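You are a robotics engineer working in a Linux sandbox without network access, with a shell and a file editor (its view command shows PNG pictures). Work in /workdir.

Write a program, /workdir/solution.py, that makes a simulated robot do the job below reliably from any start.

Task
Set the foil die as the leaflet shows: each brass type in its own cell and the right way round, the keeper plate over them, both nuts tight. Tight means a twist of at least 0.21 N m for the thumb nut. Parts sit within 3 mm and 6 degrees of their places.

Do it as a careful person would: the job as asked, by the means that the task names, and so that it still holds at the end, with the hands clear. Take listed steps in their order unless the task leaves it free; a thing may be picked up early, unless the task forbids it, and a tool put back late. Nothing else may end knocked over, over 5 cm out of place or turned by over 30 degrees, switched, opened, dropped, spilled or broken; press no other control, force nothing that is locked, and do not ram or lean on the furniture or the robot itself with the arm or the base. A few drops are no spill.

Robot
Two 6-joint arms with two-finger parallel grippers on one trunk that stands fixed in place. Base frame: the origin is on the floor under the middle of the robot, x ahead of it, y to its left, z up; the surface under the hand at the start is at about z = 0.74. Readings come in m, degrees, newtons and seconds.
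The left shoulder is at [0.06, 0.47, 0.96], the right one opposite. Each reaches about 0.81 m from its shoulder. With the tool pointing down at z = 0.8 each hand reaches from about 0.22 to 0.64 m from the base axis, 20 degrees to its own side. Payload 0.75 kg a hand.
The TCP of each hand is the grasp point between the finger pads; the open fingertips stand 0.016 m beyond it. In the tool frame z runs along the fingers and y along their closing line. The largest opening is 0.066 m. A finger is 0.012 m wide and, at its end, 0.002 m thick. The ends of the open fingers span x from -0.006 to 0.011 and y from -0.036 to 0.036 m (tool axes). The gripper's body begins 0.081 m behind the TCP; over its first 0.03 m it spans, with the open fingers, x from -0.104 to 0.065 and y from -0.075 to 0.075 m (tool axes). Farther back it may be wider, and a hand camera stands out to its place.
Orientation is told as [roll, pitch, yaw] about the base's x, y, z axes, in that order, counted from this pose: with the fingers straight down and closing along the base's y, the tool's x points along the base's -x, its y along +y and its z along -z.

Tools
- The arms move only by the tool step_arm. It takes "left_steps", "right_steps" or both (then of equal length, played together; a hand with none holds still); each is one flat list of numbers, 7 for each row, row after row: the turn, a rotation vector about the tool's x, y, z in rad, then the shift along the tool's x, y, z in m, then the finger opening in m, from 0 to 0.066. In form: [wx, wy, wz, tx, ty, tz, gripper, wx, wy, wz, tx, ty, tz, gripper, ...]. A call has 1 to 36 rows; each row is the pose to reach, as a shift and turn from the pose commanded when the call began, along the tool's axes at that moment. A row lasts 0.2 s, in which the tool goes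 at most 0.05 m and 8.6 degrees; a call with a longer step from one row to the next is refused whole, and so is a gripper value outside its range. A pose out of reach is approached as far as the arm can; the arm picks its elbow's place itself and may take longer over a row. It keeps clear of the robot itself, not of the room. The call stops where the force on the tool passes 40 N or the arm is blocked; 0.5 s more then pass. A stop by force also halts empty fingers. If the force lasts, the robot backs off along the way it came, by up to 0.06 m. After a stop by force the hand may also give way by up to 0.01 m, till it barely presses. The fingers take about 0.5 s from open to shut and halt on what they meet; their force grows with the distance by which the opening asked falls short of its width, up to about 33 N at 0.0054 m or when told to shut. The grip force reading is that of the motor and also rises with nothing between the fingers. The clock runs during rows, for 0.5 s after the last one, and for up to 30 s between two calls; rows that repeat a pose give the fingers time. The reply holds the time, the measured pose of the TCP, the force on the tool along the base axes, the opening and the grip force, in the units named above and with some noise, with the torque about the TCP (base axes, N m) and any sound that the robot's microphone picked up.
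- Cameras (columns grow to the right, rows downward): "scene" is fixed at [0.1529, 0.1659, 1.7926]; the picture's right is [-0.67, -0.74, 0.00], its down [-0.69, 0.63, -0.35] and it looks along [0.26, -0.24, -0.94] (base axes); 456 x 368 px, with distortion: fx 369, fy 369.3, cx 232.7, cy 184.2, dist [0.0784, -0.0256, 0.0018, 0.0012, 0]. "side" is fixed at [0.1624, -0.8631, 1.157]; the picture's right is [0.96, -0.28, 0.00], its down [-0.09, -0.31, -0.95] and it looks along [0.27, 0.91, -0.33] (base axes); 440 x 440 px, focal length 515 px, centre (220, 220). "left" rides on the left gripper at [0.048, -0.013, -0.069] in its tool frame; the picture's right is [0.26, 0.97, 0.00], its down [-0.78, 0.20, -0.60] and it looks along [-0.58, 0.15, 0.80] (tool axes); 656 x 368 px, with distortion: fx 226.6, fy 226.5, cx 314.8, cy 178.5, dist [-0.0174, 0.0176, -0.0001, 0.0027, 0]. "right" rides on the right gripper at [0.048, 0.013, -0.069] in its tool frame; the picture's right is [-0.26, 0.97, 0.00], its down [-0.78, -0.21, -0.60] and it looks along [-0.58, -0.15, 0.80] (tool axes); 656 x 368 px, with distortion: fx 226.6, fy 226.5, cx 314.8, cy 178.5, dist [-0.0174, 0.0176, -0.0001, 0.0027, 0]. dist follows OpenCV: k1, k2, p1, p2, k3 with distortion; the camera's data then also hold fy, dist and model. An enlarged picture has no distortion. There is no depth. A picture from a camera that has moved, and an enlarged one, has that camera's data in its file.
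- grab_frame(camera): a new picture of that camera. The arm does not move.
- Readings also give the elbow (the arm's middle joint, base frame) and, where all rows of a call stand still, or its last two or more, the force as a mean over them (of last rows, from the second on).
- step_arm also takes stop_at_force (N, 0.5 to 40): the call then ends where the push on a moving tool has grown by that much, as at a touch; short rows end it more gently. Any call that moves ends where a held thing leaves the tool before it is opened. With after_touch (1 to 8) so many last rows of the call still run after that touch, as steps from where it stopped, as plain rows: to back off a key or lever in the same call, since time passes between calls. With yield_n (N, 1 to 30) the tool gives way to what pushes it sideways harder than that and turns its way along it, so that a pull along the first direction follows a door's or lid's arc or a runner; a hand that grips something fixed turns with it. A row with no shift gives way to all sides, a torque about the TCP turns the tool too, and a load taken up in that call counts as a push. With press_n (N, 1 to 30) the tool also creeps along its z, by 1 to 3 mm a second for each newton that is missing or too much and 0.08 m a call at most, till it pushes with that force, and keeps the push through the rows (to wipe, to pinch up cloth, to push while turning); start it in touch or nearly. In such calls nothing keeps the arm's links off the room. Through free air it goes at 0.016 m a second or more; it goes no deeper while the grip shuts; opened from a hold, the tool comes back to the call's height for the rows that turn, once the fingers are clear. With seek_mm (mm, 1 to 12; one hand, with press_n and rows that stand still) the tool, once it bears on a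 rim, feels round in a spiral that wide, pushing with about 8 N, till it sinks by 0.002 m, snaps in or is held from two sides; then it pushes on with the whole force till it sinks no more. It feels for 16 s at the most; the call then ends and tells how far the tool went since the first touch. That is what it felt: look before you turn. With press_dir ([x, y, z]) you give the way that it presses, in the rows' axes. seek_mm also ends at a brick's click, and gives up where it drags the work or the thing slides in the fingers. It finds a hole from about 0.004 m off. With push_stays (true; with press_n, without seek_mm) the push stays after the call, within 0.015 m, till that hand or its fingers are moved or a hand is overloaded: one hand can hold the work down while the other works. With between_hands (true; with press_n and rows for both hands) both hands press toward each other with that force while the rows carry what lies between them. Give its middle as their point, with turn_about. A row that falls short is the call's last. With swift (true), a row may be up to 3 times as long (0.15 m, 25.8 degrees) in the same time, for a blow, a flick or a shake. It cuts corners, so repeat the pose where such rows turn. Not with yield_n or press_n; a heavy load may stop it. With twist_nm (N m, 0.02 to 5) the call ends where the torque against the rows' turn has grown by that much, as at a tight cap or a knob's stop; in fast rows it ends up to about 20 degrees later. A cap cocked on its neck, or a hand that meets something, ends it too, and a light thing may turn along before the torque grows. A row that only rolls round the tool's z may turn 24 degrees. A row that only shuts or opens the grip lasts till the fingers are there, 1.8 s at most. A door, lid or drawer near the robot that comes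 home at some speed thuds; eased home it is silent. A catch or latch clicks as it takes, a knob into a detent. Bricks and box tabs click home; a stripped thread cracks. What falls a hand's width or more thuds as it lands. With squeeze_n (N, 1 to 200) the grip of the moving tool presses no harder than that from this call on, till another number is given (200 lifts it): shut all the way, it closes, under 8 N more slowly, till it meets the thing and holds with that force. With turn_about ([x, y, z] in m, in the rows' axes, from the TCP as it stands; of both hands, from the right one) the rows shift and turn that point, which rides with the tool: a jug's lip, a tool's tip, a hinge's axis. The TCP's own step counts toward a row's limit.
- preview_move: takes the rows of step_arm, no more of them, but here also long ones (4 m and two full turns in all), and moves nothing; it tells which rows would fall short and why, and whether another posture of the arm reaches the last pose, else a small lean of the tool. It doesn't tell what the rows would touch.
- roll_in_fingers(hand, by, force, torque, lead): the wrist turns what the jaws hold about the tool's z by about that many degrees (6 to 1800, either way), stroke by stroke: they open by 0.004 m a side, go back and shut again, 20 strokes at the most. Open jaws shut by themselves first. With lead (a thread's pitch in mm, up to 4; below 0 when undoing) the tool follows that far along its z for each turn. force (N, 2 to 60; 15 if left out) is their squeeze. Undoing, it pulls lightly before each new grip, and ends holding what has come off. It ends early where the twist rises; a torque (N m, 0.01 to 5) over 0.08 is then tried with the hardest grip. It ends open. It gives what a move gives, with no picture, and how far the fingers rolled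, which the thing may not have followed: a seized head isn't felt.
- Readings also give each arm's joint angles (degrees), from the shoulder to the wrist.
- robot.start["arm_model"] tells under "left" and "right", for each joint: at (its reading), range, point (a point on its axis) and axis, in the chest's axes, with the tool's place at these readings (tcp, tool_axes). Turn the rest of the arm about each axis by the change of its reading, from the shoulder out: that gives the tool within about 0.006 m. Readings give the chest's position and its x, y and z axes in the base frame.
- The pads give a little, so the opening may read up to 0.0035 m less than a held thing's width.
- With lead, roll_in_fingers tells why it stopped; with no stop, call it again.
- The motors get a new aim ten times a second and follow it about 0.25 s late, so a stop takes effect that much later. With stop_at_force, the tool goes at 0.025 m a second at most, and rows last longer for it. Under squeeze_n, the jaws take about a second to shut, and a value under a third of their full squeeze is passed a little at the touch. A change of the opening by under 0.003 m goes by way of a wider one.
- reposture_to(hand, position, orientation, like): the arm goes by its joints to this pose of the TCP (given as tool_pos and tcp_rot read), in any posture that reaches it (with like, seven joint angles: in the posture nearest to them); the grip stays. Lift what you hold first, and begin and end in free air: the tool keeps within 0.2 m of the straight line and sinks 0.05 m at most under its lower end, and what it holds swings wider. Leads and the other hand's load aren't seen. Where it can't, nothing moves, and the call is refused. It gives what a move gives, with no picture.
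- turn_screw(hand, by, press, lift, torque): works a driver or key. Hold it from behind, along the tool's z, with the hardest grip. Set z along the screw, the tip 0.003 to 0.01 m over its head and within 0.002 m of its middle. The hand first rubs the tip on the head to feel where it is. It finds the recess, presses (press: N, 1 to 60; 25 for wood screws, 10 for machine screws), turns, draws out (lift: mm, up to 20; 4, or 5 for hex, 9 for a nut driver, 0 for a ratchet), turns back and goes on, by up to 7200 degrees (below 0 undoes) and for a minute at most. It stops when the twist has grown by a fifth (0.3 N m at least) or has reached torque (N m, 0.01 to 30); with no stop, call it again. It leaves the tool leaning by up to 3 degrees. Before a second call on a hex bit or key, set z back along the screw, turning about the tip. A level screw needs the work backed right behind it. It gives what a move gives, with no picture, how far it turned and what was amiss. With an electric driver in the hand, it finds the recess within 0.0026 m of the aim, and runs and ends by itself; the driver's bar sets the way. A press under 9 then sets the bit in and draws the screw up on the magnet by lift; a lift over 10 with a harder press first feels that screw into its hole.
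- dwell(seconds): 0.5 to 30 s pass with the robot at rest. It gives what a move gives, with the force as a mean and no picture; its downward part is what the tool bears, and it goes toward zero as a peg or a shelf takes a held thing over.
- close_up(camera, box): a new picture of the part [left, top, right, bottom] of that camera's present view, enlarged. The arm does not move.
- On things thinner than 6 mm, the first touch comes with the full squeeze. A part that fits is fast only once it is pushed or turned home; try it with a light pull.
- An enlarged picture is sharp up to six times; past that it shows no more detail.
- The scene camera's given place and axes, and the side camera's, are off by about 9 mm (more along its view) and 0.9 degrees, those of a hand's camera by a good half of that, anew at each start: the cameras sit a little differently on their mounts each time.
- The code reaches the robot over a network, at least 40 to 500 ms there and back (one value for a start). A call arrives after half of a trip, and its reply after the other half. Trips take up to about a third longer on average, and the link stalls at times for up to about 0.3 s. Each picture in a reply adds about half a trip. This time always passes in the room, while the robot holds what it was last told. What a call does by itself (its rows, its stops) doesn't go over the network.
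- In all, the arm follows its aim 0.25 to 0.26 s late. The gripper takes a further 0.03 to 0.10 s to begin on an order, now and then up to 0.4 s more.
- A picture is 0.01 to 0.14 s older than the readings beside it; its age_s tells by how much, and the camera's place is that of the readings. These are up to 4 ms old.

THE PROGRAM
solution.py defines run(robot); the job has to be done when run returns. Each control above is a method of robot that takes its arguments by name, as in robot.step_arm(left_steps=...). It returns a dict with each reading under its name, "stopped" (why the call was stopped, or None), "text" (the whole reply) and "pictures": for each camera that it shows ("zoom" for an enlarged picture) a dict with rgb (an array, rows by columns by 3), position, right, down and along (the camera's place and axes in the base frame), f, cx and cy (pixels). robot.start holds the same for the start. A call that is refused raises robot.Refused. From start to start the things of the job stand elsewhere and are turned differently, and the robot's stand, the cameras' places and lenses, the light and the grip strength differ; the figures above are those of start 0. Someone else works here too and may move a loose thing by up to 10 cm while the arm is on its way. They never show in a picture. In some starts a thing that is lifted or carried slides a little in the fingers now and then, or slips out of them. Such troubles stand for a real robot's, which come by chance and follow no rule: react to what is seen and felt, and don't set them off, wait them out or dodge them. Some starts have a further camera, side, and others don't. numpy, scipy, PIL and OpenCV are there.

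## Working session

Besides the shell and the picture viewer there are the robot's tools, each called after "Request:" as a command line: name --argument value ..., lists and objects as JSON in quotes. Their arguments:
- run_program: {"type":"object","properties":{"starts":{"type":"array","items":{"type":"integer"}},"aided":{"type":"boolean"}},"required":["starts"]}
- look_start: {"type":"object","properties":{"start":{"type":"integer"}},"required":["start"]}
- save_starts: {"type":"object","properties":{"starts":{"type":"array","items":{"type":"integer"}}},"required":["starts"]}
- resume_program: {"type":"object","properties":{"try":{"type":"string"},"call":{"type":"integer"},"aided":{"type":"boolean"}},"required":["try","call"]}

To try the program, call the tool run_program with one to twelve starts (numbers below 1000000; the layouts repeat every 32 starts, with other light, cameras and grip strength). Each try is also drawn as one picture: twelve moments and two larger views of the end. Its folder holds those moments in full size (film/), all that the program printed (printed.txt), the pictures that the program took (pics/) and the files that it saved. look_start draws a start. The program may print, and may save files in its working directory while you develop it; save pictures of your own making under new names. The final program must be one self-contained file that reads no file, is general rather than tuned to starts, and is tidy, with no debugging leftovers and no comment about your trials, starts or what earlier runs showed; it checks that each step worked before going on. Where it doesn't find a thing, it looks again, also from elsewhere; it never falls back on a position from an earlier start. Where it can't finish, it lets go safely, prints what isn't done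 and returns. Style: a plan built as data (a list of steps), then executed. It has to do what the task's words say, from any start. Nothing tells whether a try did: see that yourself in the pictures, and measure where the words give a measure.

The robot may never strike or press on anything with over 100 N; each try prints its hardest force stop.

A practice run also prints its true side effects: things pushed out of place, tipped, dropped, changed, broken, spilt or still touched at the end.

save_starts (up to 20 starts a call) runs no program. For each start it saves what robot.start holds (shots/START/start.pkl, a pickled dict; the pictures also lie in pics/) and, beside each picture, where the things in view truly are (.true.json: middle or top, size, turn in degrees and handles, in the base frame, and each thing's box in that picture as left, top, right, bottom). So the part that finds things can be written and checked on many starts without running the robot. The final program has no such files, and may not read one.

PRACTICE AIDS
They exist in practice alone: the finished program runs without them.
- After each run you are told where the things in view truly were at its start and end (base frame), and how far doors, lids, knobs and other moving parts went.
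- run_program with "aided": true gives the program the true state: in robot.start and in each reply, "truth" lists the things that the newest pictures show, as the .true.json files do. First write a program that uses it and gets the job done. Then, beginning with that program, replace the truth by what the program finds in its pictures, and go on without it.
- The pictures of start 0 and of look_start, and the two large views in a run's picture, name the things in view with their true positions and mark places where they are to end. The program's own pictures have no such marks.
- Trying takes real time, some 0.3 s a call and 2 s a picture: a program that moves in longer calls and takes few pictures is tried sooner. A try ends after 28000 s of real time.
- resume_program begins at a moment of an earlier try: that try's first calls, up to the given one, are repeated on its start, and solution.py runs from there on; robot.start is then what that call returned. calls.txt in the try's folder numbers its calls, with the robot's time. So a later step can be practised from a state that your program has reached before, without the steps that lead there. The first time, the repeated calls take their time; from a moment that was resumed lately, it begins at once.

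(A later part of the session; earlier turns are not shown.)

View /workdir/v/a.png

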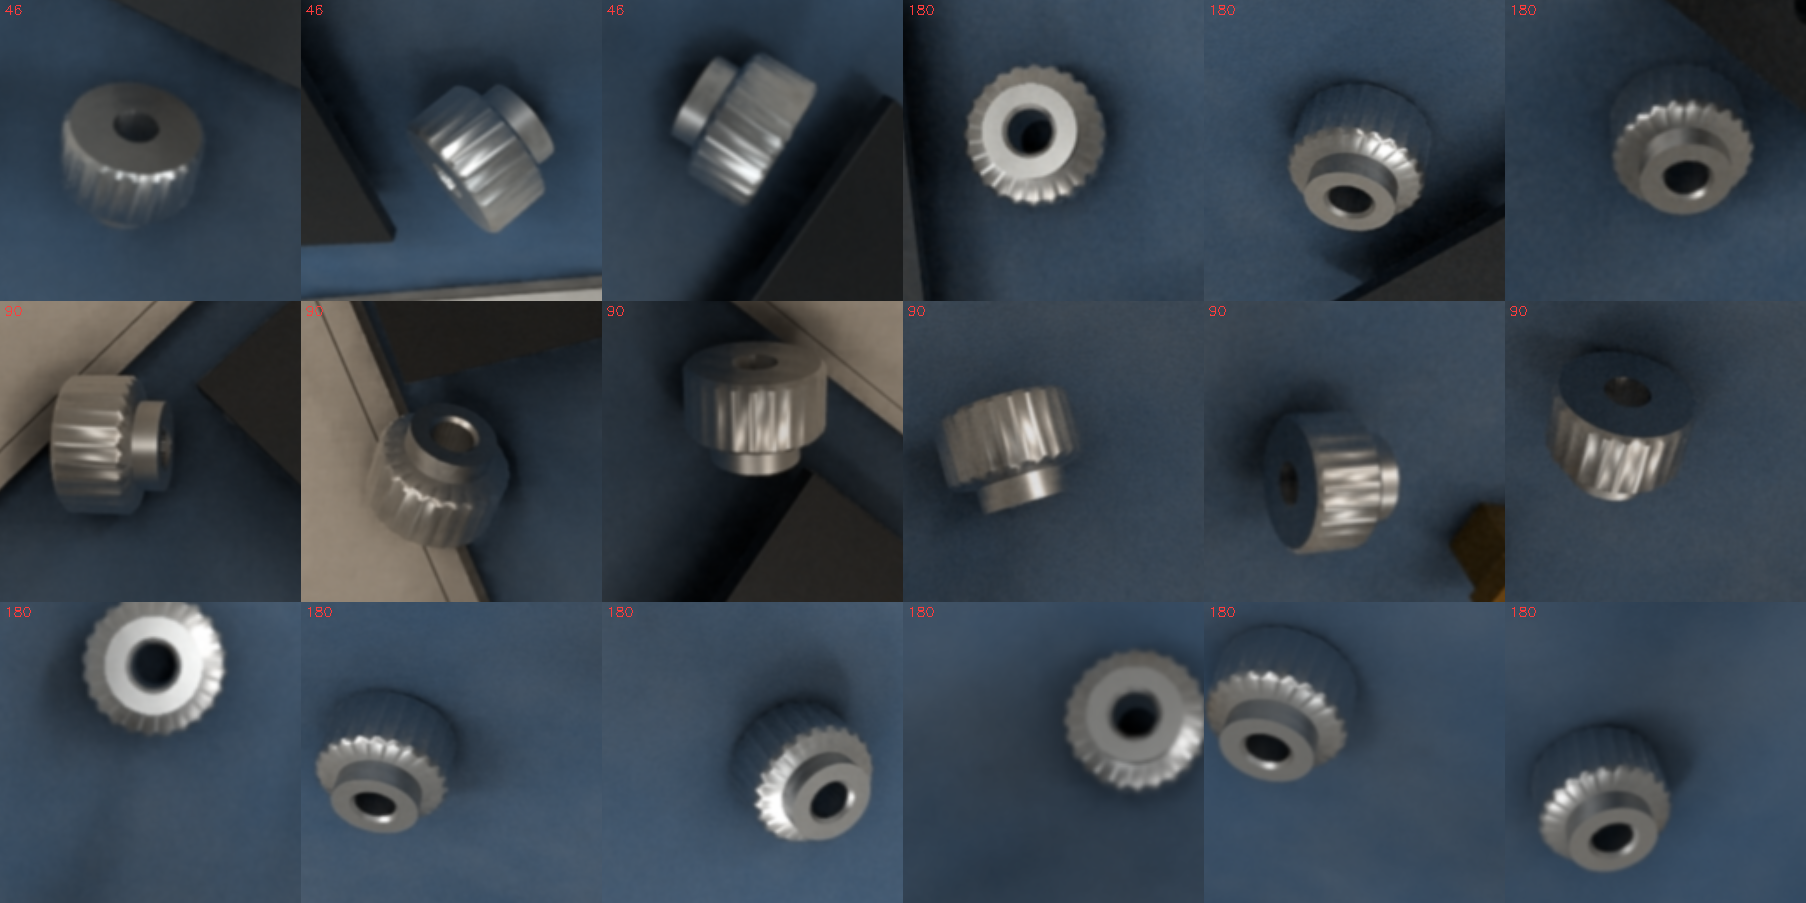

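```bash
cd /workdir && ls && wc -l src/*.py && cat src/10_geometry.py src/20_arm.py
```

```text
__pycache__
build.py
dc.py
dev_head.py
dev_tail.py
devlib.py
diefit.pkl
dies.pkl
e1.py
e10.py
e11.py
e12.py
e13.py
e14.py
e15.py
e16.py
e2.py
e3.py
e3_.py
e4.py
e5.py
e6.py
e7.py
e8.py
e9.py
exp.py
glyphs.pkl
kin.py
lib.py
m1.py
m10.py
m11.py
m12.py
m2.py
m3.py
m4.py
m5.py
m6.py
m7.py
m8.py
m9.py
meas.py
nf.py
pics
polys.pkl
rec.py
runs
shots
solution.py
src
src_024
st.py
start0
sv.py
t1.py
t2.py
t3.py
t4.py
t5.py
t6.py
tq.py
tr.py
v
vis.py
whole.py
   90 src/10_geometry.py
  255 src/20_arm.py
  192 src/30_view.py
   34 src/40_die.py
  111 src/45_type.py
   43 src/47_keeper_nut.py
   44 src/50_calibration.py
  211 src/60_bench.py
  229 src/70_types.py
  119 src/80_keeper.py
  137 src/85_nuts.py
   52 src/90_plan.py
 1517 total
import collections
import functools
import itertools

import cv2
import numpy as np
from numpy.linalg import inv, norm
from scipy.spatial.transform import Rotation

MM = 1e-3
DEG = np.pi / 180
UP = np.array([0.0, 0.0, 1.0])
TABLE = 0.74


class Trouble(Exception):
    """A step did not work."""


# ---------------------------------------------------------------- geometry

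def frame(rot=None, pos=(0, 0, 0)):
    m = np.eye(4)
    if rot is not None:
        m[:3, :3] = rot
    m[:3, 3] = pos
    return m


def shift(x=0.0, y=0.0, z=0.0):
    return frame(pos=(x, y, z))


def turn(axis, angle):
    """The frame turned about axis 0, 1 or 2."""
    m = np.eye(4)
    i, j = (axis + 1) % 3, (axis + 2) % 3
    m[i, i] = m[j, j] = np.cos(angle)
    m[j, i] = np.sin(angle)
    m[i, j] = -m[j, i]
    return m


def flat(x, y, z, yaw=0.0):
    return shift(x, y, z) @ turn(2, yaw)


def yaw_of(m):
    return np.arctan2(m[1, 0], m[0, 0])


def tilt_of(m):
    return np.arccos(np.clip(m[2, 2], -1, 1))


def wrap(angle):
    return (angle + np.pi) % (2 * np.pi) - np.pi


def from_twist(v):
    return frame(cv2.Rodrigues(np.array(v[3:], float))[0], v[:3])


def to_twist(m):
    return np.r_[m[:3, 3], Rotation.from_matrix(m[:3, :3]).as_rotvec()]


def carry(m, points):
    return np.asarray(points) @ m[:3, :3].T + m[:3, 3]


def blend(a, b, part):
    return a @ from_twist(to_twist(inv(a) @ b) * part)


def box_corners(low, high):
    return np.array([[x, y, z] for x in (low[0], high[0]) for y in (low[1], high[1])
                     for z in (low[2], high[2])], float)


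def least_squares(residual, x, rounds, soft=None):
    """Gauss-Newton; residuals well beyond `soft` count less and less."""
    for k in range(rounds):
        r = residual(x)
        jac = np.column_stack([(residual(x + 1e-6 * e) - r) * 1e6 for e in np.eye(len(x))])
        w = 1 / (1 + (r / soft) ** 2) if soft and k > 1 else np.ones(len(r))
        x = x - np.linalg.solve(jac.T @ (jac * w[:, None]), jac.T @ (w * r))
    return x


# ---------------------------------------------------------------- the arms

FINGERS_DOWN = turn(1, np.pi)
UPPER_ARM, ELBOW_SET, FOREARM, HAND = np.hypot(0.3, 0.06), np.arctan2(0.06, 0.3), 0.3, 0.1997
JOINT_LOW = np.array([-175, -104, 14, -175, 4, -175]) * DEG
JOINT_HIGH = np.array([175, 70, 160, 175, 126, 175]) * DEG
JOINT_SPARE = np.array([3, 1.5, 11, 60, 6, 3]) * DEG
STIFFNESS = np.array([43, 200, 300, 30, 40, 10])
OPEN = 0.066
TIP = shift(0.004, 0, 0.016)
SIGN = {"left": 1, "right": -1}


def forward(side, q):
    """The TCP's pose for six joint angles."""
    s = SIGN[side]
    return (shift(0.06, 0.47 * s, 0.96) @ turn(2, -s * q[0]) @ turn(1, q[1]) @ shift(0.06, 0, 0.3)
            @ turn(1, q[2]) @ shift(z=FOREARM) @ turn(2, -s * q[3]) @ turn(1, q[4])
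            @ turn(2, -s * q[5]) @ shift(z=HAND))


def backward(side, pose):
    """The joint angles, elbow up, for a pose of the TCP; None beyond reach."""
    s = SIGN[side]
    w = pose[:3, 3] - pose[:3, 2] * HAND - (0.06, 0.47 * s, 0.96)
    c = (w @ w - UPPER_ARM ** 2 - FOREARM ** 2) / (2 * UPPER_ARM * FOREARM)
    if abs(c) > 1:
        return None
    bend = np.arccos(c)
    lean = np.arctan2(np.hypot(w[0], w[1]), w[2]) - np.arctan2(FOREARM * np.sin(bend), UPPER_ARM + FOREARM * c)
    swing = np.arctan2(w[1], w[0])
    r = turn(1, -lean - bend) @ turn(2, -swing) @ pose
    return np.array([-s * swing, lean - ELBOW_SET, bend + ELBOW_SET, -s * np.arctan2(r[1, 2], r[0, 2]),
                     np.arccos(np.clip(r[2, 2], -1, 1)), -s * np.arctan2(r[2, 1], -r[2, 0])])


def camera_pose(picture):
    u, _, v = np.linalg.svd(np.column_stack([picture[k] for k in ("right", "down", "along")]))
    return frame(u @ v, picture["position"])


def finger_points(opening):
    """Cross-sections of both fingers in the tool frame, from the tip up."""
    sections = [(0.016, -0.001, 0.009, 0, 0.0016), (0.008, -0.0036, 0.0107, 0.0007, 0.005),
                (0, -0.0062, 0.0124, 0.0014, 0.0083), (-0.016, -0.0115, 0.0155, 0.0028, 0.015),
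                (-0.033, -0.019, 0.019, 0.003, 0.022), (-0.05, -0.03, 0.027, 0.003, 0.026),
                (-0.065, -0.025, 0.025, 0.003, 0.026)]
    one = np.array([[[x, opening / 2 + y, z] for x in (x0, (x0 + x1) / 2, x1) for y in (y0, y1)]
                    for z, x0, x1, y0, y1 in sections])
    return np.array([one, one * (1, -1, 1)])


HAND_BODY = np.array([[x, y, -0.066] for x in (-0.03, 0.03) for y in np.linspace(-0.077, 0.077, 9)]
                     + [[x, y, z] for x, z in ((0.048, -0.064), (0.065, -0.078)) for y in (-0.026, 0, 0.026)]
                     + [[x, y, z] for x, z in ((-0.07, -0.1), (-0.105, -0.085), (-0.122, -0.115), (-0.08, -0.14))
                        for y in (-0.03, 0, 0.03)])


@functools.lru_cache(None)
def hand_points(opening):
    """Points all over the hand, in the tool frame."""
    fingers = finger_points(opening)
    between = [fingers[:, :-1] * part + fingers[:, 1:] * (1 - part) for part in (1, 0.5)]
    return np.vstack([points.reshape(-1, 3) for points in between] + [HAND_BODY])


def leaning(heading, lean, roll=0.0):
    """The tool with its fingers slanting toward `heading`; without roll its camera is on the lower side."""
    return turn(2, heading) @ turn(1, -lean) @ FINGERS_DOWN @ turn(2, roll)


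class Arm:
    """One arm: its calibrated model, and moves that allow for the joints' friction.

    Joint angles are always those that the motors read; poses are true ones.
    """

    def __init__(self, robot, side):
        self.robot, self.side = robot, side
        self.reply = robot.start
        self.opening = OPEN
        self.shoulder = np.array([0.06, 0.47 * SIGN[side], 0.96])
        seen = camera_pose(robot.start["pictures"][side])
        self.told_mount = frame((inv(self.read_pose()) @ seen)[:3, :3], (0.0478, -0.0127 * SIGN[side], -0.0691))
        self.told_offset = frame(pos=self.read_pose()[:3, 3] - (seen @ inv(self.told_mount))[:3, 3])
        self.errors = np.zeros(18)
        self.base, self.mount, self.tool_in_camera = np.eye(4), self.told_mount, inv(self.told_mount)
        self.q = self.aim = backward(side, self.read_pose())
        self.lag = np.array([[0.15, -0.3, 0.2, 0.15, 0.15, 0.2], [-0.15, -2.7, -0.6, -0.15, -0.3, -0.2]]) * DEG
        self.lag_samples = np.zeros((2, 6))
        self.weight = 0.0

    def read_pose(self):
        rot = Rotation.from_euler("xyz", self.reply[self.side + "_tcp_rot"], degrees=True).as_matrix()
        return frame(rot, self.reply[self.side + "_tool_pos"]) @ FINGERS_DOWN

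    def reading(self, name):
        return self.reply[f"{self.side}_{name}"]

    def set_errors(self, errors):
        """Six numbers each for the shoulder's place, the joints' zeros and the camera's mount."""
        shoulder = frame(pos=self.shoulder)
        self.errors = errors
        self.base = shoulder @ from_twist(errors[:6]) @ inv(shoulder)
        self.mount = self.told_mount @ from_twist(errors[12:])

    def camera(self, q):
        return self.base @ forward(self.side, q + self.errors[6:12]) @ self.mount

    def tool(self, q=None):
        return self.camera(self.q if q is None else q) @ self.tool_in_camera

    def joints(self, pose, spare=1.0):
        """The joint angles for a pose of the tool; None if they are not well within their ranges."""
        q = backward(self.side, inv(self.base) @ pose @ inv(self.mount @ self.tool_in_camera))
        if q is None:
            return None
        q = q - self.errors[6:12]
        q[5] = wrap(q[5])
        inside = (q > JOINT_LOW + spare * JOINT_SPARE) & (q < JOINT_HIGH - spare * JOINT_SPARE)
        return q if inside.all() else None

    def note(self, reply):
        self.reply = reply
        q = backward(self.side, self.read_pose())
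        self.q = np.delete(self.reading("joint angles"), 2) * DEG if q is None else q

    def reposture(self, q):
        """Goes to these joint angles by an absolute order, so that the commanded pose is known."""
        pose = forward(self.side, q)
        angles = Rotation.from_matrix((pose @ FINGERS_DOWN)[:3, :3]).as_euler("xyz", degrees=True)
        self.note(self.robot.reposture_to(hand=self.side, position=pose[:3, 3].tolist(), orientation=angles.tolist(),
                                          like=np.insert(q / DEG, 2, 0).tolist()))
        self.aim = q

    def send(self, aims, **options):
        """Plays rows of commanded joint angles; rows are added where a step would be too long."""
        poses = [(self.aim, forward(self.side, self.aim))]
        for aim in np.clip(aims, JOINT_LOW + 0.1 * DEG, JOINT_HIGH - 0.1 * DEG):
            last, pose = poses[-1]
            step = to_twist(inv(pose) @ forward(self.side, aim))
            count = int(max(norm(step[:3]) / 0.042, norm(step[3:]) / (7.5 * DEG))) + 1
            for k in range(1, count + 1):
                between = last + (aim - last) * k / count
                poses.append((between, forward(self.side, between)))
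        for first in range(1, len(poses), 36):
            start, rows = inv(poses[first - 1][1]), []
            for self.aim, pose in poses[first:first + 36]:
                step = to_twist(start @ pose)
                rows += [*step[3:].tolist(), *step[:3].tolist(), float(self.opening)]
            self.note(self.robot.step_arm(**{self.side + "_steps": rows}, **options))
            if self.reply["stopped"]:
                return

    def load_factor(self, q):
        """The shoulder's friction grows as the arm reaches out."""
        reach = UPPER_ARM * np.sin(q[1] + ELBOW_SET) + FOREARM * np.sin(q[1] + q[2])
        return np.array([1, np.clip(reach / 0.56, 0.45, 1.1), 1, 1, 1, 1])

    def sag(self, q):
        """How far the joints give under the weight in the hand."""
        if not self.weight:
            return 0
        heights = np.array([(forward(self.side, q + 1e-4 * e) @ TIP)[2, 3] for e in np.eye(7, 6)])
        return self.weight * (heights[:6] - heights[6]) * 1e4 / STIFFNESS

    def rest_aim(self, q):
        """The command under which friction holds the joints at q."""
        return q + self.lag.mean(0) * self.load_factor(q) + self.sag(q)

    def follow(self, path, hold=4, free=True):
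        """Runs along joint angles, leading each joint by its friction lag, which moves in free air teach."""
        aims, last = [], self.q
        heading = np.zeros(6)
        for q in path:
            heading = np.where(abs(q - last) > 0.02 * DEG, np.sign(q - last), heading)
            lag = np.where(heading > 0, self.lag[0], np.where(heading < 0, self.lag[1], self.lag.mean(0)))
            aims.append(q + lag * self.load_factor(q) + self.sag(q))
            last = q
        far = abs(last - self.q) > 0.15 * DEG
        before = self.q
        self.send(aims + [aims[-1]] * hold + [self.rest_aim(last)] * free)
        note('follow', self.side, before, last, aims[-1], heading, self.q, hold, free, self.opening, self.reading("opening"), len(path))
        if self.reply["stopped"]:
            self.reposture(self.rest_aim(self.q))
            raise Trouble(f"the {self.side} arm was stopped")
        if free and hold:
            for row, went in enumerate((far & (heading > 0), far & (heading < 0))):
                self.lag_samples[row] += went
                gain = np.maximum(0.25, 1.5 / (self.lag_samples[row] + 0.5))
                self.lag[row] += went * gain * np.clip(last - self.q, -DEG, DEG) / self.load_factor(last)

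    def arc(self, q, rise=0.0):
        """A path to joint angles that eases in and out, with the shoulder raised by `rise` half way."""
        travel = norm(forward(self.side, q)[:3, 3] - forward(self.side, self.q)[:3, 3]) + 0.6 * rise
        count = int(max(travel / 0.026, abs(q - self.q).sum() / (10 * DEG), abs(q - self.q).max() / (5.5 * DEG))) + 2
        part = np.linspace(0, 1, count + 1)[1:]
        path = self.q + np.outer(part - 0.1 * np.sin(2 * np.pi * part), q - self.q)
        return path + np.outer(np.sin(np.pi * part), (0, -rise, 0.4 * rise, 0, 0, 0))

    def line(self, poses, step=0.004, start=None):
        """Joint angles along straight lines through these poses."""
        path, last = [], self.tool() if start is None else start
        for pose in poses:
            move = to_twist(inv(last) @ pose)
            count = int(max(norm(move[:3]) / step, norm(move[3:]) / (step * 8))) + 1
            path += [self.joints(blend(last, pose, k / count), spare=0) for k in range(1, count + 1)]
            last = pose
        if any(q is None for q in path):
            raise Trouble(f"beyond the {self.side} arm's reach")
        return path

    def glide(self, *poses, step=0.004, hold=4, free=True):
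        self.follow(self.line(poses, step), hold, free)

    def settle(self, pose, within, tries=3):
        """Corrects until the fingertips are this near to their place."""
        for _ in range(tries):
            if norm((self.tool() @ TIP - pose @ TIP)[:3, 3]) < within:
                return
            self.glide(pose, step=0.01)

    def set_opening(self, opening, **options):
        """Works the fingers while the arm rests."""
        self.opening = opening
        self.send([self.rest_aim(self.q)] * 3, **options)

    def heading(self, point):
        return np.arctan2(point[1] - self.shoulder[1], point[0] - self.shoulder[0])

    def viewpoints(self, target, distances):
        """Joint angles that put the target between the open fingers in the picture, each with the view's slant."""
        for lean, aside, roll, down in itertools.product((-10, 5, 20, 35), (-20, 0, 20), range(-150, 151, 30), (-0.4, 0)):
            tool = turn(2, self.heading(target)) @ turn(0, aside * DEG) @ leaning(0, lean * DEG, roll * DEG)
            camera = tool @ inv(self.tool_in_camera)
            ray = camera[:3, :3] @ (0, down, 1) / np.hypot(down, 1)
            for distance in distances:
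                q = self.joints(frame(tool[:3, :3], target - distance * ray - camera[:3, 3]), spare=1.3)
                if q is not None:
                    yield q, np.arccos(-ray[2])

    def look(self, points=None, margin=0.0):
        """A picture from the hand's camera, enlarged round these points."""
        start = self.robot.start["pictures"][self.side]
        box = View(start, self.camera(self.q)).box_round(points, margin)
        picture = self.robot.close_up(camera=self.side, box=box)["pictures"]["zoom"]
        q = backward(self.side, self.told_offset @ camera_pose(picture) @ inv(self.told_mount))
        self.q = self.q if q is None else q
        view = View(picture, self.camera(self.q))
        for finger in finger_points(self.reading("opening")):
            for k in range(len(finger) - 1):
                view.hide(carry(self.tool(), finger[k:k + 2].reshape(-1, 3)))
        return view
```

```bash
cd /workdir && cat src/30_view.py src/40_die.py
```

```text
# ---------------------------------------------------------------- pictures

CHANNELS = {"grey": (0.34, 0.33, 0.33), "red": (1, 0, 0), "blue": (0, 0, 1), "warm": (0.7, 0.5, -1.2),
            "cool": (-1, 0, 1.3)}


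class View:
    """A picture without distortion, and its camera's pose."""

    def __init__(self, picture, pose):
        self.rgb, self.pose = picture["rgb"], pose
        self.f, self.centre = picture["f"], np.array([picture["cx"], picture["cy"]])
        self.size = np.array(self.rgb.shape[1::-1])
        self.hidden = np.zeros(self.rgb.shape[:2], np.uint8)
        self.channels = {}

    def pixels(self, points):
        p = carry(inv(self.pose), points)
        return self.f * p[..., :2] / np.maximum(p[..., 2:], 0.002) + self.centre

    def on_level(self, pixels, z):
        """Where these pixels' rays meet the height z."""
        flat_rays = (np.asarray(pixels, float) - self.centre) / self.f
        rays = np.concatenate([flat_rays, np.ones_like(flat_rays[..., :1])], -1) @ self.pose[:3, :3].T
        return self.pose[:3, 3] + rays * (z - self.pose[2, 3]) / np.minimum(rays[..., 2:], -1e-3)

    def box_round(self, points, margin):
        if points is None:
            return [0, 0, *self.size.tolist()]
        points = np.reshape(points, (-1, 1, 3)) + box_corners([-margin] * 3, [margin] * 3)
        u = np.clip(self.pixels(points.reshape(-1, 3)), 0, self.size)
        half = self.size / 2 * np.clip((np.ptp(u, axis=0) / self.size).max(), 1 / 6, 1)
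        middle = np.clip((u.min(0) + u.max(0)) / 2, half, self.size - half)
        return np.clip([middle - half, middle + half], 0, self.size).ravel().tolist()

    def hull(self, points, into):
        u = np.clip(self.pixels(points), -5000, 5000)
        return cv2.fillConvexPoly(into, cv2.convexHull(np.round(u).astype(np.int32)), 1)

    def hide(self, points):
        """Marks what lies behind a convex body as unseen."""
        self.hull(points, self.hidden)

    def sees(self, pixels, hidden=None, rim=3):
        u = np.round(pixels).astype(int)
        inside = ((u >= rim) & (u < self.size - rim)).all(-1)
        u = np.clip(u, 0, self.size - 1)
        return inside & ((self.hidden if hidden is None else hidden)[u[..., 1], u[..., 0]] == 0)

    def channel(self, name, blur=0.8):
        if (name, blur) not in self.channels:
            self.channels[name, blur] = cv2.GaussianBlur(self.rgb @ np.float32(CHANNELS[name]), (0, 0), blur)
        return self.channels[name, blur]

    def distance(self, pose):
        return max(norm(pose[:3, 3] - self.pose[:3, 3]), 0.02)

    def reaches(self, pose, first):
        """Search widths in pixels for a fit that begins `first` metres off."""
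        return np.geomspace(max(2.5, first * self.f / self.distance(pose)), 2, 4).round()

    def plan(self, channel, pose, half, cell, border=0):
        """The picture redrawn on the plane of `pose`; columns go along its x, rows along its y."""
        k = np.array([[self.f, 0, self.centre[0]], [0, self.f, self.centre[1]], [0, 0, 1]])
        count = 2 * np.round(np.array(half) / cell).astype(int) + 1
        grid = np.array([[cell, 0, -cell * (count[0] // 2)], [0, cell, -cell * (count[1] // 2)], [0, 0, 1]])
        shrink = self.f * cell / self.distance(pose)
        image = self.channel(channel, max(0.8, round(0.4 * shrink)))
        return cv2.warpPerspective(image, k @ (inv(self.pose) @ pose)[:3][:, [0, 1, 3]] @ grid, tuple(count.tolist()),
                                   flags=cv2.WARP_INVERSE_MAP | cv2.INTER_LINEAR, borderValue=border)


def edge(a, b, bright, step, trim=0.0):
    """Points along a line, each with the line's direction and the side on which the picture is brighter."""
    a, b = np.array(a, float), np.array(b, float)
    length = norm(b - a)
    count = max(1, int((length - 2 * trim) / step))
    along = trim + (np.arange(count) + 0.5) / count * (length - 2 * trim)
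    return np.column_stack([a + np.outer(along, b - a) / length, np.tile(np.r_[(b - a) / length, bright], (count, 1))])


def outline(corners, z, sign, step, trim=0.0):
    """The edges of a level, anticlockwise polygon; sign 1 where it is brighter outside."""
    corners = np.array(corners, float)
    return np.vstack([edge([*a, z], [*b, z], sign * np.array([b[1] - a[1], a[0] - b[0], 0]) / norm(b - a), step, trim)
                      for a, b in zip(corners, np.roll(corners, -1, 0))])


def rectangle(x, y, half_x, half_y):
    return np.array([[x - half_x, y - half_y], [x + half_x, y - half_y], [x + half_x, y + half_y],
                     [x - half_x, y + half_y]])


def ring(x, y, z, radius, sign, count=24):
    c, s = np.cos(np.arange(count) * 2 * np.pi / count), np.sin(np.arange(count) * 2 * np.pi / count)
    return np.column_stack([x + radius * c, y + radius * s, z + 0 * c, -s, c, 0 * c, sign * c, sign * s, 0 * c])


def find_edges(view, pose, edges, channel, reach, hidden=None):
    """Looks across each model edge for a step in the picture.

    Gives the model points for which one was found, its pixels and normals, and how many points were in sight.
    """
    u = view.pixels(carry(pose, edges[:, :3]))
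    sight = view.sees(u, hidden)
    edges, u = edges[sight], u[sight]
    if not len(edges):
        return edges[:, :3], u, u, 0
    along, bright = (view.pixels(carry(pose, edges[:, :3] + edges[:, k:k + 3] * 1e-4)) - u for k in (3, 6))
    along /= norm(along, axis=1)[:, None] + 1e-12
    normal = along[:, ::-1] * (-1, 1)
    normal *= np.sign((normal * bright).sum(1))[:, None]
    offsets = np.arange(-reach - 1.5, reach + 1.51, 0.5)
    profile = 0
    for aside in (-1.5, 0, 1.5):
        at = np.float32(u[:, None] + normal[:, None] * offsets[:, None] + along[:, None] * aside)
        profile += cv2.remap(view.channel(channel), at, None, cv2.INTER_LINEAR, borderMode=cv2.BORDER_REPLICATE) / 3
    slope, offsets = profile[:, 4:] - profile[:, :-4], offsets[2:-2]
    k = np.clip(np.argmax(slope * np.exp(-0.5 * (offsets / reach) ** 2), 1), 1, len(offsets) - 2)
    a, b, c = (slope[np.arange(len(k)), k + d] for d in (-1, 0, 1))
    offset = offsets[k] + 0.25 * np.clip((a - c) / np.minimum(a - 2 * b + c, -1e-6), -2, 2)
    good = (b > 5) & (b >= a) & (b >= c)
    return edges[good, :3], (u + normal * offset[:, None])[good], normal[good], len(edges)


class Fit:
    """A body's pose fitted to edges in pictures.

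    `model(view, pose)` lists (edges, channel, hidden); `spread` is the doubt of the first guess in the body's
    axes, in m and rad; `reaches` are the search widths in pixels, round after round.
    """

    def __init__(self, views, guess, model, spread, reaches=(8, 5, 3, 2)):
        prior = np.diag(1 / np.square(spread))
        self.pose, self.count, self.share, self.weight = guess, 0, 0.0, prior
        for reach in reaches:
            found = [(view, *find_edges(view, self.pose, edges, channel, reach, hidden))
                     for view in views for edges, channel, hidden in model(view, self.pose)]
            if sum(len(f[1]) for f in found) < 8:
                self.count, self.share = 0, 0.0
                return
            for _ in range(4):
                r, jac = (np.concatenate(part) for part in zip(*(self.linearise(*f[:4]) for f in found)))
                w = 1 / (1 + (r / (0.3 * reach)) ** 2) / max(0.4 * reach, 1.2) ** 2
                self.weight = jac.T @ (jac * w[:, None]) + prior
                pull = jac.T @ (w * r) + prior @ to_twist(inv(guess) @ self.pose)
                self.pose = self.pose @ from_twist(-np.linalg.solve(self.weight, pull))
            self.count = int((abs(r) < 1).sum())
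            self.share = self.count / sum(f[4] for f in found)

    def linearise(self, view, points, pixels, normals):
        m = inv(view.pose) @ self.pose
        p = carry(m, points)
        ray = p[:, :2] / p[:, 2:]
        slope = np.column_stack([normals, -(normals * ray).sum(1)]) * view.f / p[:, 2:] @ m[:3, :3]
        return ((view.f * ray + view.centre - pixels) * normals).sum(1), np.hstack([slope, np.cross(points, slope)])


def spread(across, up, tilt, yaw):
    """A pose's doubt from mm and degrees."""
    return np.array([across * MM, across * MM, up * MM, tilt * DEG, tilt * DEG, yaw * DEG])


def best_match(plan, template, cell):
    """A template's best score on a plan, and its offset there from the middle."""
    scores = cv2.matchTemplate(plan, template, cv2.TM_CCOEFF_NORMED)
    _, best, _, at = cv2.minMaxLoc(scores)
    return best, (np.array(at) - np.array(scores.shape[::-1]) // 2) * cell


def match_turned(view, channel, pose, half, cell, template, yaws, scales=(1,), border=0):
    """Slides a template over a plane at several turns and scales; gives (score, pose) for each, best first."""
    results = []
    for yaw in yaws:
        for scale in scales:
            plane = pose @ turn(2, yaw)
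            plane[:3, 3] += (pose[:3, 3] - view.pose[:3, 3]) * (1 / scale - 1)
            score, offset = best_match(view.plan(channel, plane, half, cell, border), template, cell)
            results.append((score, plane @ shift(*offset)))
    return sorted(results, key=lambda result: -result[0])


def drawing(half, cell, ground, shapes):
    """A template: polygons, each with its brightness, on a plain ground."""
    count = 2 * np.round(np.array(half) / cell).astype(int) + 1
    image = np.full(count[::-1] * 4, ground, np.float32)
    for corners, value in shapes:
        at = (np.array(corners) / cell + count / 2) * 4 - 0.5
        cv2.fillPoly(image, [np.round(at * 16).astype(np.int32)], value, shift=4)
    return cv2.resize(image, tuple(count.tolist()), interpolation=cv2.INTER_AREA)


# ---------------------------------------------------------------- the die
# Its frame: the middle of its top face, x away from the robot, y to the left.

DIE_HALF, DIE_HEIGHT = (0.06, 0.14), 0.0174
CELL_HALF, CELL_PITCH, CELL_DEPTH = (0.0156, 0.00864), 0.02012, 0.0074
CELLS = ([(0.031, (3.5 - k) * CELL_PITCH) for k in range(8)] + [(-0.031, (2 - k) * CELL_PITCH) for k in range(5)])
STUDS, STUD_HEIGHT = [(0, 0.121), (0, -0.121)], 0.02
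DIE_BOXES = ([((-DIE_HALF[0], -DIE_HALF[1], -DIE_HEIGHT), (*DIE_HALF, 0)), ((-0.05, -0.165, -0.02), (0.05, 0.165, -0.01))]
             + [((x - 0.004, y - 0.004, 0), (x + 0.004, y + 0.004, STUD_HEIGHT)) for x, y in STUDS])
DIE_CORNERS = box_corners((-DIE_HALF[0], -DIE_HALF[1], 0), (*DIE_HALF, 0))
DIE_RIM = outline(rectangle(0, 0, *DIE_HALF), 0, -1, 0.005)
CELL_RIMS = [outline(rectangle(*cell, *CELL_HALF), 0, 1, 0.003, 0.001) for cell in CELLS]


def die_template(cell):
    return drawing(np.add(DIE_HALF, 0.015), cell, 0,
                   [(rectangle(0, 0, *DIE_HALF), 1)] + [(rectangle(*c, *CELL_HALF), 0.3) for c in CELLS])


def die_model(filled=()):
    edges = np.vstack([DIE_RIM] + [rim for k, rim in enumerate(CELL_RIMS) if k not in filled])
    return lambda view, pose: [(edges, "grey", None)]


def search_die(view, guess, room, yaws, scales):
    """The empty die's best fit, from a rough guess."""
    cell = 0.002
    starts = match_turned(view, "red", guess, np.add(DIE_HALF, room), cell, die_template(cell),
                          yaws, scales, border=50)
    fits = [Fit([view], pose @ shift(y=aside), die_model(), spread(30, 30, 10, 10), (10, 7, 5, 3, 2))
            for _, pose in starts[:3] for aside in (0, -CELL_PITCH, CELL_PITCH)]
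    return max(fits, key=lambda fit: fit.count)
```

```bash
cd /workdir && cat src/45_type.py src/47_keeper_nut.py src/50_calibration.py
```

```text
# ---------------------------------------------------------------- the types
# A type's frame: the middle of its sole, x toward the head of its glyph, z up.

FOOT = ((-0.015, -0.008, 0), (0.015, 0.008, 0.007))
BODY = ((-0.011, -0.008, 0), (0.011, 0.008, 0.025))
FACE = 0.0265
TYPE_CORNERS = np.vstack([box_corners(*FOOT), box_corners(*BODY)])

# Outlines of the glyphs as cast (mirrored), in tenths of a mm; a slash begins a hole.
GLYPH_OUTLINES = {
    "A": "91,-18 91,18 -91,69 -91,38 -46,26 -46,-26 -91,-38 -91,-69 / 58,0 -15,-18 -15,18",
    "B": "91,15 87,34 79,46 69,55 58,59 33,59 19,54 11,46 5,38 -2,53 -13,63 -27,68 -47,69 -59,66 -68,62 -80,50 "
         "-88,34 -91,17 -91,-69 91,-69 / -62,-36 -62,13 -60,22 -52,31 -39,35 -32,35 -23,32 -16,25 -11,11 -12,-36 / "
         "18,-36 18,11 23,19 28,24 34,26 49,25 55,22 60,16 62,8 62,-36",
    "C": "-67,-51 -52,-60 -24,-68 25,-68 43,-64 56,-59 76,-44 89,-19 92,-8 90,20 85,36 76,49 63,60 47,67 41,67 "
         "32,41 46,34 52,27 58,18 61,10 61,-3 57,-16 44,-28 27,-35 8,-38 -18,-37 -31,-34 -43,-28 -52,-20 -60,-6 "
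         "-61,9 -54,25 -45,34 -28,41 -39,68 -44,69 -61,61 -73,51 -82,40 -89,25 -92,13 -90,-13 -84,-30 -77,-41",
    "I": "91,-20 91,20 -91,20 -91,-20",
    "K": "91,-37 11,-37 91,27 91,65 15,4 -91,70 -91,32 -10,-19 -26,-37 -91,-37 -91,-69 91,-69",
    "M": "91,-30 -37,0 91,30 91,69 -91,69 -91,43 44,43 -91,11 -91,-11 44,-43 -91,-43 -91,-69 91,-69",
    "N": "91,-69 91,-29 -43,38 91,38 91,69 -91,69 -91,29 42,-38 -91,-38 -91,-69",
    "R": "91,-69 91,20 87,34 82,44 73,53 59,60 50,62 30,62 21,61 2,53 -5,48 -14,31 -91,70 -91,33 -24,0 -24,-36 "
         "-91,-36 -91,-69 / 10,14 13,20 17,25 29,30 41,30 49,27 58,17 61,9 61,-36 9,-36",
    "S": "-76,-52 -70,-58 -51,-68 -44,-69 -36,-37 -47,-32 -56,-24 -62,-12 -63,11 -60,20 -54,30 -47,35 -36,36 "
         "-27,32 -19,21 -4,-33 2,-44 10,-53 20,-58 33,-62 54,-61 66,-56 79,-46 85,-36 91,-11 91,16 85,40 76,52 "
         "63,61 49,64 41,33 52,28 59,20 64,7 64,-7 61,-16 56,-23 50,-28 41,-28 33,-26 27,-20 9,40 1,53 -5,59 "
         "-18,67 -27,69 -45,69 -61,65 -77,53 -85,41 -88,30 -91,15 -91,-18 -85,-38",
    "o": "-24,-51 -10,-54 9,-54 31,-48 38,-43 47,-34 52,-24 56,-9 56,8 52,26 40,43 28,50 14,54 -10,54 -20,52 "
         "-34,46 -47,33 -54,19 -56,9 -56,-10 -49,-30 -45,-36 -35,-45 / -35,4 -30,15 -22,21 -6,24 4,25 24,20 31,15 "
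         "35,5 35,-3 32,-12 24,-20 13,-23 -11,-24 -21,-21 -31,-14 -35,-7",
    "8": "-72,-54 -62,-59 -52,-63 -32,-64 -21,-61 -11,-55 -4,-48 4,-33 10,-43 18,-52 34,-58 47,-60 63,-56 70,-52 "
         "80,-43 86,-33 90,-19 92,9 85,33 73,50 63,56 53,58 32,58 18,51 11,44 6,34 -2,45 -14,57 -23,61 -42,64 "
         "-61,60 -73,52 -82,42 -88,28 -91,17 -90,-19 -82,-42 / -62,-16 -65,-10 -65,7 -62,16 -53,24 -40,26 -20,23 "
         "-14,17 -10,9 -9,-8 -12,-16 -19,-22 -26,-26 -45,-26 -52,-24 / 20,-13 17,-6 17,6 22,16 25,19 32,22 54,20 "
         "58,18 64,11 66,4 66,-5 61,-16 58,-19 48,-23 36,-23 25,-18",
    "diamond": "92,0 0,70 -92,0 0,-70 / -35,0 0,26 35,0 0,-26",
}
GLYPHS = {name: [np.array([point.split(",") for point in loop.split()], float) / 1e4 for loop in text.split("/")]
          for name, text in GLYPH_OUTLINES.items()}
GLYPH_EDGES = {name: np.vstack([outline(loop, FACE, -1, 0.001) for loop in loops]) for name, loops in GLYPHS.items()}
# The leaflet's setting, cell by cell: the far row from left to right, then the near row.
SETTING = ["K", "S", "A", "C", "M", "I", "R", "B", "diamond", "8", "o", "N", "diamond"]
EITHER_WAY_ROUND = ("I", "N", "o", "diamond")


def box_silhouette(low, high, eye, step):
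    """The edges of a box that stand against the background as seen from `eye`."""
    sides, middle, edges = np.array([low, high]), np.add(low, high) / 2, []
    facing = np.array([eye < sides[0], eye > sides[1]])
    for axis, m, n in itertools.product(range(3), (0, 1), (0, 1)):
        i, j = (axis + 1) % 3, (axis + 2) % 3
        if facing[m, i] != facing[n, j]:
            ends = sides.copy()
            ends[:, i], ends[:, j] = sides[m, i], sides[n, j]
            edges.append(edge(*ends, middle - ends.mean(0), step, 0.0007))
    return np.vstack(edges)


def beside(view, pose, edges, corners):
    """Those edge points that lie off a convex body in the picture."""
    hull = cv2.convexHull(np.float32(view.pixels(carry(pose, corners))))
    points = view.pixels(carry(pose, edges[:, :3] - 0.03 * edges[:, 6:]))
    return edges[[cv2.pointPolygonTest(hull, u, False) < 0 for u in points.tolist()]]


def type_silhouette(view, pose):
    eye = (inv(pose) @ view.pose)[:3, 3]
    return np.vstack([beside(view, pose, box_silhouette(*box, eye, 0.0012), box_corners(*other))
                      for box, other in ((FOOT, BODY), (BODY, FOOT))])


def type_model(glyph):
    def model(view, pose):
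        face_shows = (inv(pose) @ view.pose)[2, 3] > FACE + 0.015
        return [(type_silhouette(view, pose), "warm", None)] + [(GLYPH_EDGES[glyph], "red", None)] * int(face_shows)
    return model


@functools.lru_cache(None)
def glyph_template(glyph, cell):
    return drawing((0.01, 0.0072), cell, 0, [(loop, float(k == 0)) for k, loop in enumerate(GLYPHS[glyph])])


def glyph_likeness(view, pose, glyph):
    """How well the picture shows this glyph on a type at this pose; 1 at best."""
    cell = 0.00025
    face = view.plan("red", pose @ shift(z=FACE), (0.01, 0.0072), cell)
    return float(cv2.matchTemplate(face, glyph_template(glyph, cell), cv2.TM_CCOEFF_NORMED)[0, 0])


def read_type(view, guess, room, glyphs=tuple(GLYPHS), yaws=np.arange(0, 360, 10) * DEG, doubt=spread(3, 1.5, 0.5, 8)):
    """The type within `room` of a guessed pose: its likeness, glyph and fit."""
    cell, matches = 0.0006, []
    for yaw in yaws:
        face = guess @ turn(2, yaw) @ shift(z=FACE)
        plan = view.plan("red", face, np.add((0.01, 0.0072), room), cell)
        for glyph in glyphs:
            score, offset = best_match(plan, glyph_template(glyph, cell), cell)
            matches.append((score, glyph, face @ shift(*offset, -FACE)))
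    matches.sort(key=lambda match: -match[0])
    results, tried = [], []
    for score, glyph, pose in matches:
        if len(tried) == 4 or score < matches[0][0] - 0.2:
            break
        if not any(glyph == other and pose[:3, 0] @ ahead > 0.8 for other, ahead in tried):
            tried.append((glyph, pose[:3, 0]))
            fit = Fit([view], pose, type_model(glyph), doubt, view.reaches(pose, 0.0012))
            results.append((glyph_likeness(view, fit.pose, glyph), glyph, fit))
    return max(results, key=lambda result: result[0])


# ---------------------------------------------------------------- the keeper and the nuts
# The keeper's frame: the middle of its top face, x toward the long window. A nut's: the middle of its sole.

KEEPER_HALF, KEEPER_THICKNESS, RAIL_HEIGHT = (0.054, 0.138), 0.0035, 0.014
WINDOWS = [rectangle(0.031, 0, 0.0124, 0.0795), rectangle(-0.031, 0, 0.0124, 0.0497)]
PLATE = ((-KEEPER_HALF[0], -KEEPER_HALF[1], -KEEPER_THICKNESS), (*KEEPER_HALF, 0))
HANDLE = ((-0.007, -0.016, 0), (0.007, 0.016, 0.01))
RACK = ((-0.058, -0.106, 0), (0.058, 0.106, RAIL_HEIGHT))
KEEPER_WEIGHT = 2.3
NUT_RADIUS, NUT_HEIGHT, PITCH = 0.014, 0.02, 0.00125
NUT = ((-0.0125, -0.0125, 0), (0.0125, 0.0125, NUT_HEIGHT))
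NUT_EDGES = np.vstack([ring(0, 0, NUT_HEIGHT, 0.01293, -1, 48), ring(0, 0, NUT_HEIGHT, 0.0045, 1)])


def keeper_model(view, pose):
    """The plate's outline and windows: the lower edge of each wall that faces the camera, else the upper one."""
    eye, edges = (inv(pose) @ view.pose)[:3, 3], []
    for corners, sign in ((rectangle(0, 0, *KEEPER_HALF), 1), (WINDOWS[0], -1), (WINDOWS[1], -1)):
        rim = outline(corners, 0, sign, 0.004, 0.003)
        rim[:, 2] -= KEEPER_THICKNESS * (((eye - rim[:, :3]) * rim[:, 6:]).sum(1) > 0)
        edges.append(rim)
    return [(np.vstack(edges), "blue", None)]


def search_keeper(view, guess, room, yaws, doubt=spread(5, 5, 1, 3)):
    cell = 0.002
    template = drawing(np.add(KEEPER_HALF, 0.008), cell, 1,
                       [(rectangle(0, 0, *KEEPER_HALF), 0)] + [(window, 0.7) for window in WINDOWS])
    starts = match_turned(view, "cool", guess, np.add(KEEPER_HALF, room) + 0.008, cell, template, yaws, border=80)
    return max((Fit([view], pose, keeper_model, doubt, view.reaches(pose, 0.005)) for _, pose in starts[:3]),
               key=lambda fit: fit.count)


def read_nut(view, guess, room, doubt=spread(3, 1.5, 0.5, 0.1)):
    """The nut within `room` of a guessed pose: its likeness and fit."""
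    cell = 0.0005
    template = drawing((0.016, 0.016), cell, 0, [(NUT_EDGES[:48, :2], 1), (NUT_EDGES[48:, :2], 0)])
    score, face = match_turned(view, "red", guess @ shift(z=NUT_HEIGHT), np.add((0.016, 0.016), room), cell,
                               template, [0])[0]
    pose = face @ shift(z=-NUT_HEIGHT)
    return score, Fit([view], pose, lambda *_: [(NUT_EDGES, "red", None)], doubt, view.reaches(pose, 0.0015))


# ---------------------------------------------------------------- calibration

def finger_model(opening):
    """The fingertips' outline as the hand's camera sees it, in the tool frame."""
    y = opening / 2
    one = np.vstack([edge((0.009, y + 0.0016, 0.016), (0.0132, y + 0.0098, -0.004), (0.3, 1, 0.3), 0.0015, 0.001),
                     edge((-0.001, y, 0.016), (-0.0073, y + 0.00174, -0.004), (-0.5, -1, 0), 0.0015, 0.001),
                     edge((-0.001, y, 0.016), (0.009, y, 0.016), (0, -1, 0.5), 0.0008, 0.001)])
    edges = np.vstack([one, one * np.tile((1, -1, 1), 3)])
    return lambda view, pose: [(edges, "blue", np.zeros_like(view.hidden))]


def calibrate_fingers(arm):
    """Finds where the fingertips truly are as seen from the hand's camera, against the mat."""
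    view = arm.look(carry(arm.tool(), finger_points(OPEN)[:, :2].reshape(-1, 3)), 0.012)
    model = finger_model(arm.reading("opening"))
    steps = (-0.006, 0, 0.006)
    fits = [Fit([view], view.pose @ shift(x, y, z) @ inv(arm.told_mount), model, spread(10, 10, 0.5, 0.5),
                (24, 14, 8, 4, 2)) for x in steps for y in steps for z in steps]
    best = max(fits, key=lambda fit: fit.count)
    dbg('fingers', arm.side, best.count, best.share, to_twist(inv(view.pose) @ best.pose @ arm.told_mount) * 1000)
    if best.share < 0.6:
        raise Trouble(f"the {arm.side} fingertips are not seen")
    arm.tool_in_camera = inv(view.pose) @ best.pose


def fit_joints(arm, die, sightings):
    """Fits the arm's errors to sightings of the die; gives each sighting's misfit in standard deviations."""
    doubt = np.r_[spread(15, 8, 0.7, 1.5), np.array([2, 1.5, 1.5, 3, 3, 3]) * DEG, spread(6, 6, 0.6, 0.6)]

    def residual(errors):
        arm.set_errors(errors)
        misses = [scale @ to_twist(inv(die) @ arm.camera(q) @ seen) for q, seen, scale in sightings]
        return np.r_[np.ravel(misses), errors / doubt]

    errors = least_squares(residual, arm.errors, 5, soft=3)
    return norm(residual(errors)[:-18].reshape(-1, 6), axis=1)


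def sighting(arm, view, fit):
    doubt = inv(fit.weight) + np.diag(spread(0.4, 0.4, 0.15, 0.12) ** 2)
    return arm.q, inv(view.pose) @ fit.pose, np.linalg.cholesky(inv(doubt)).T
```

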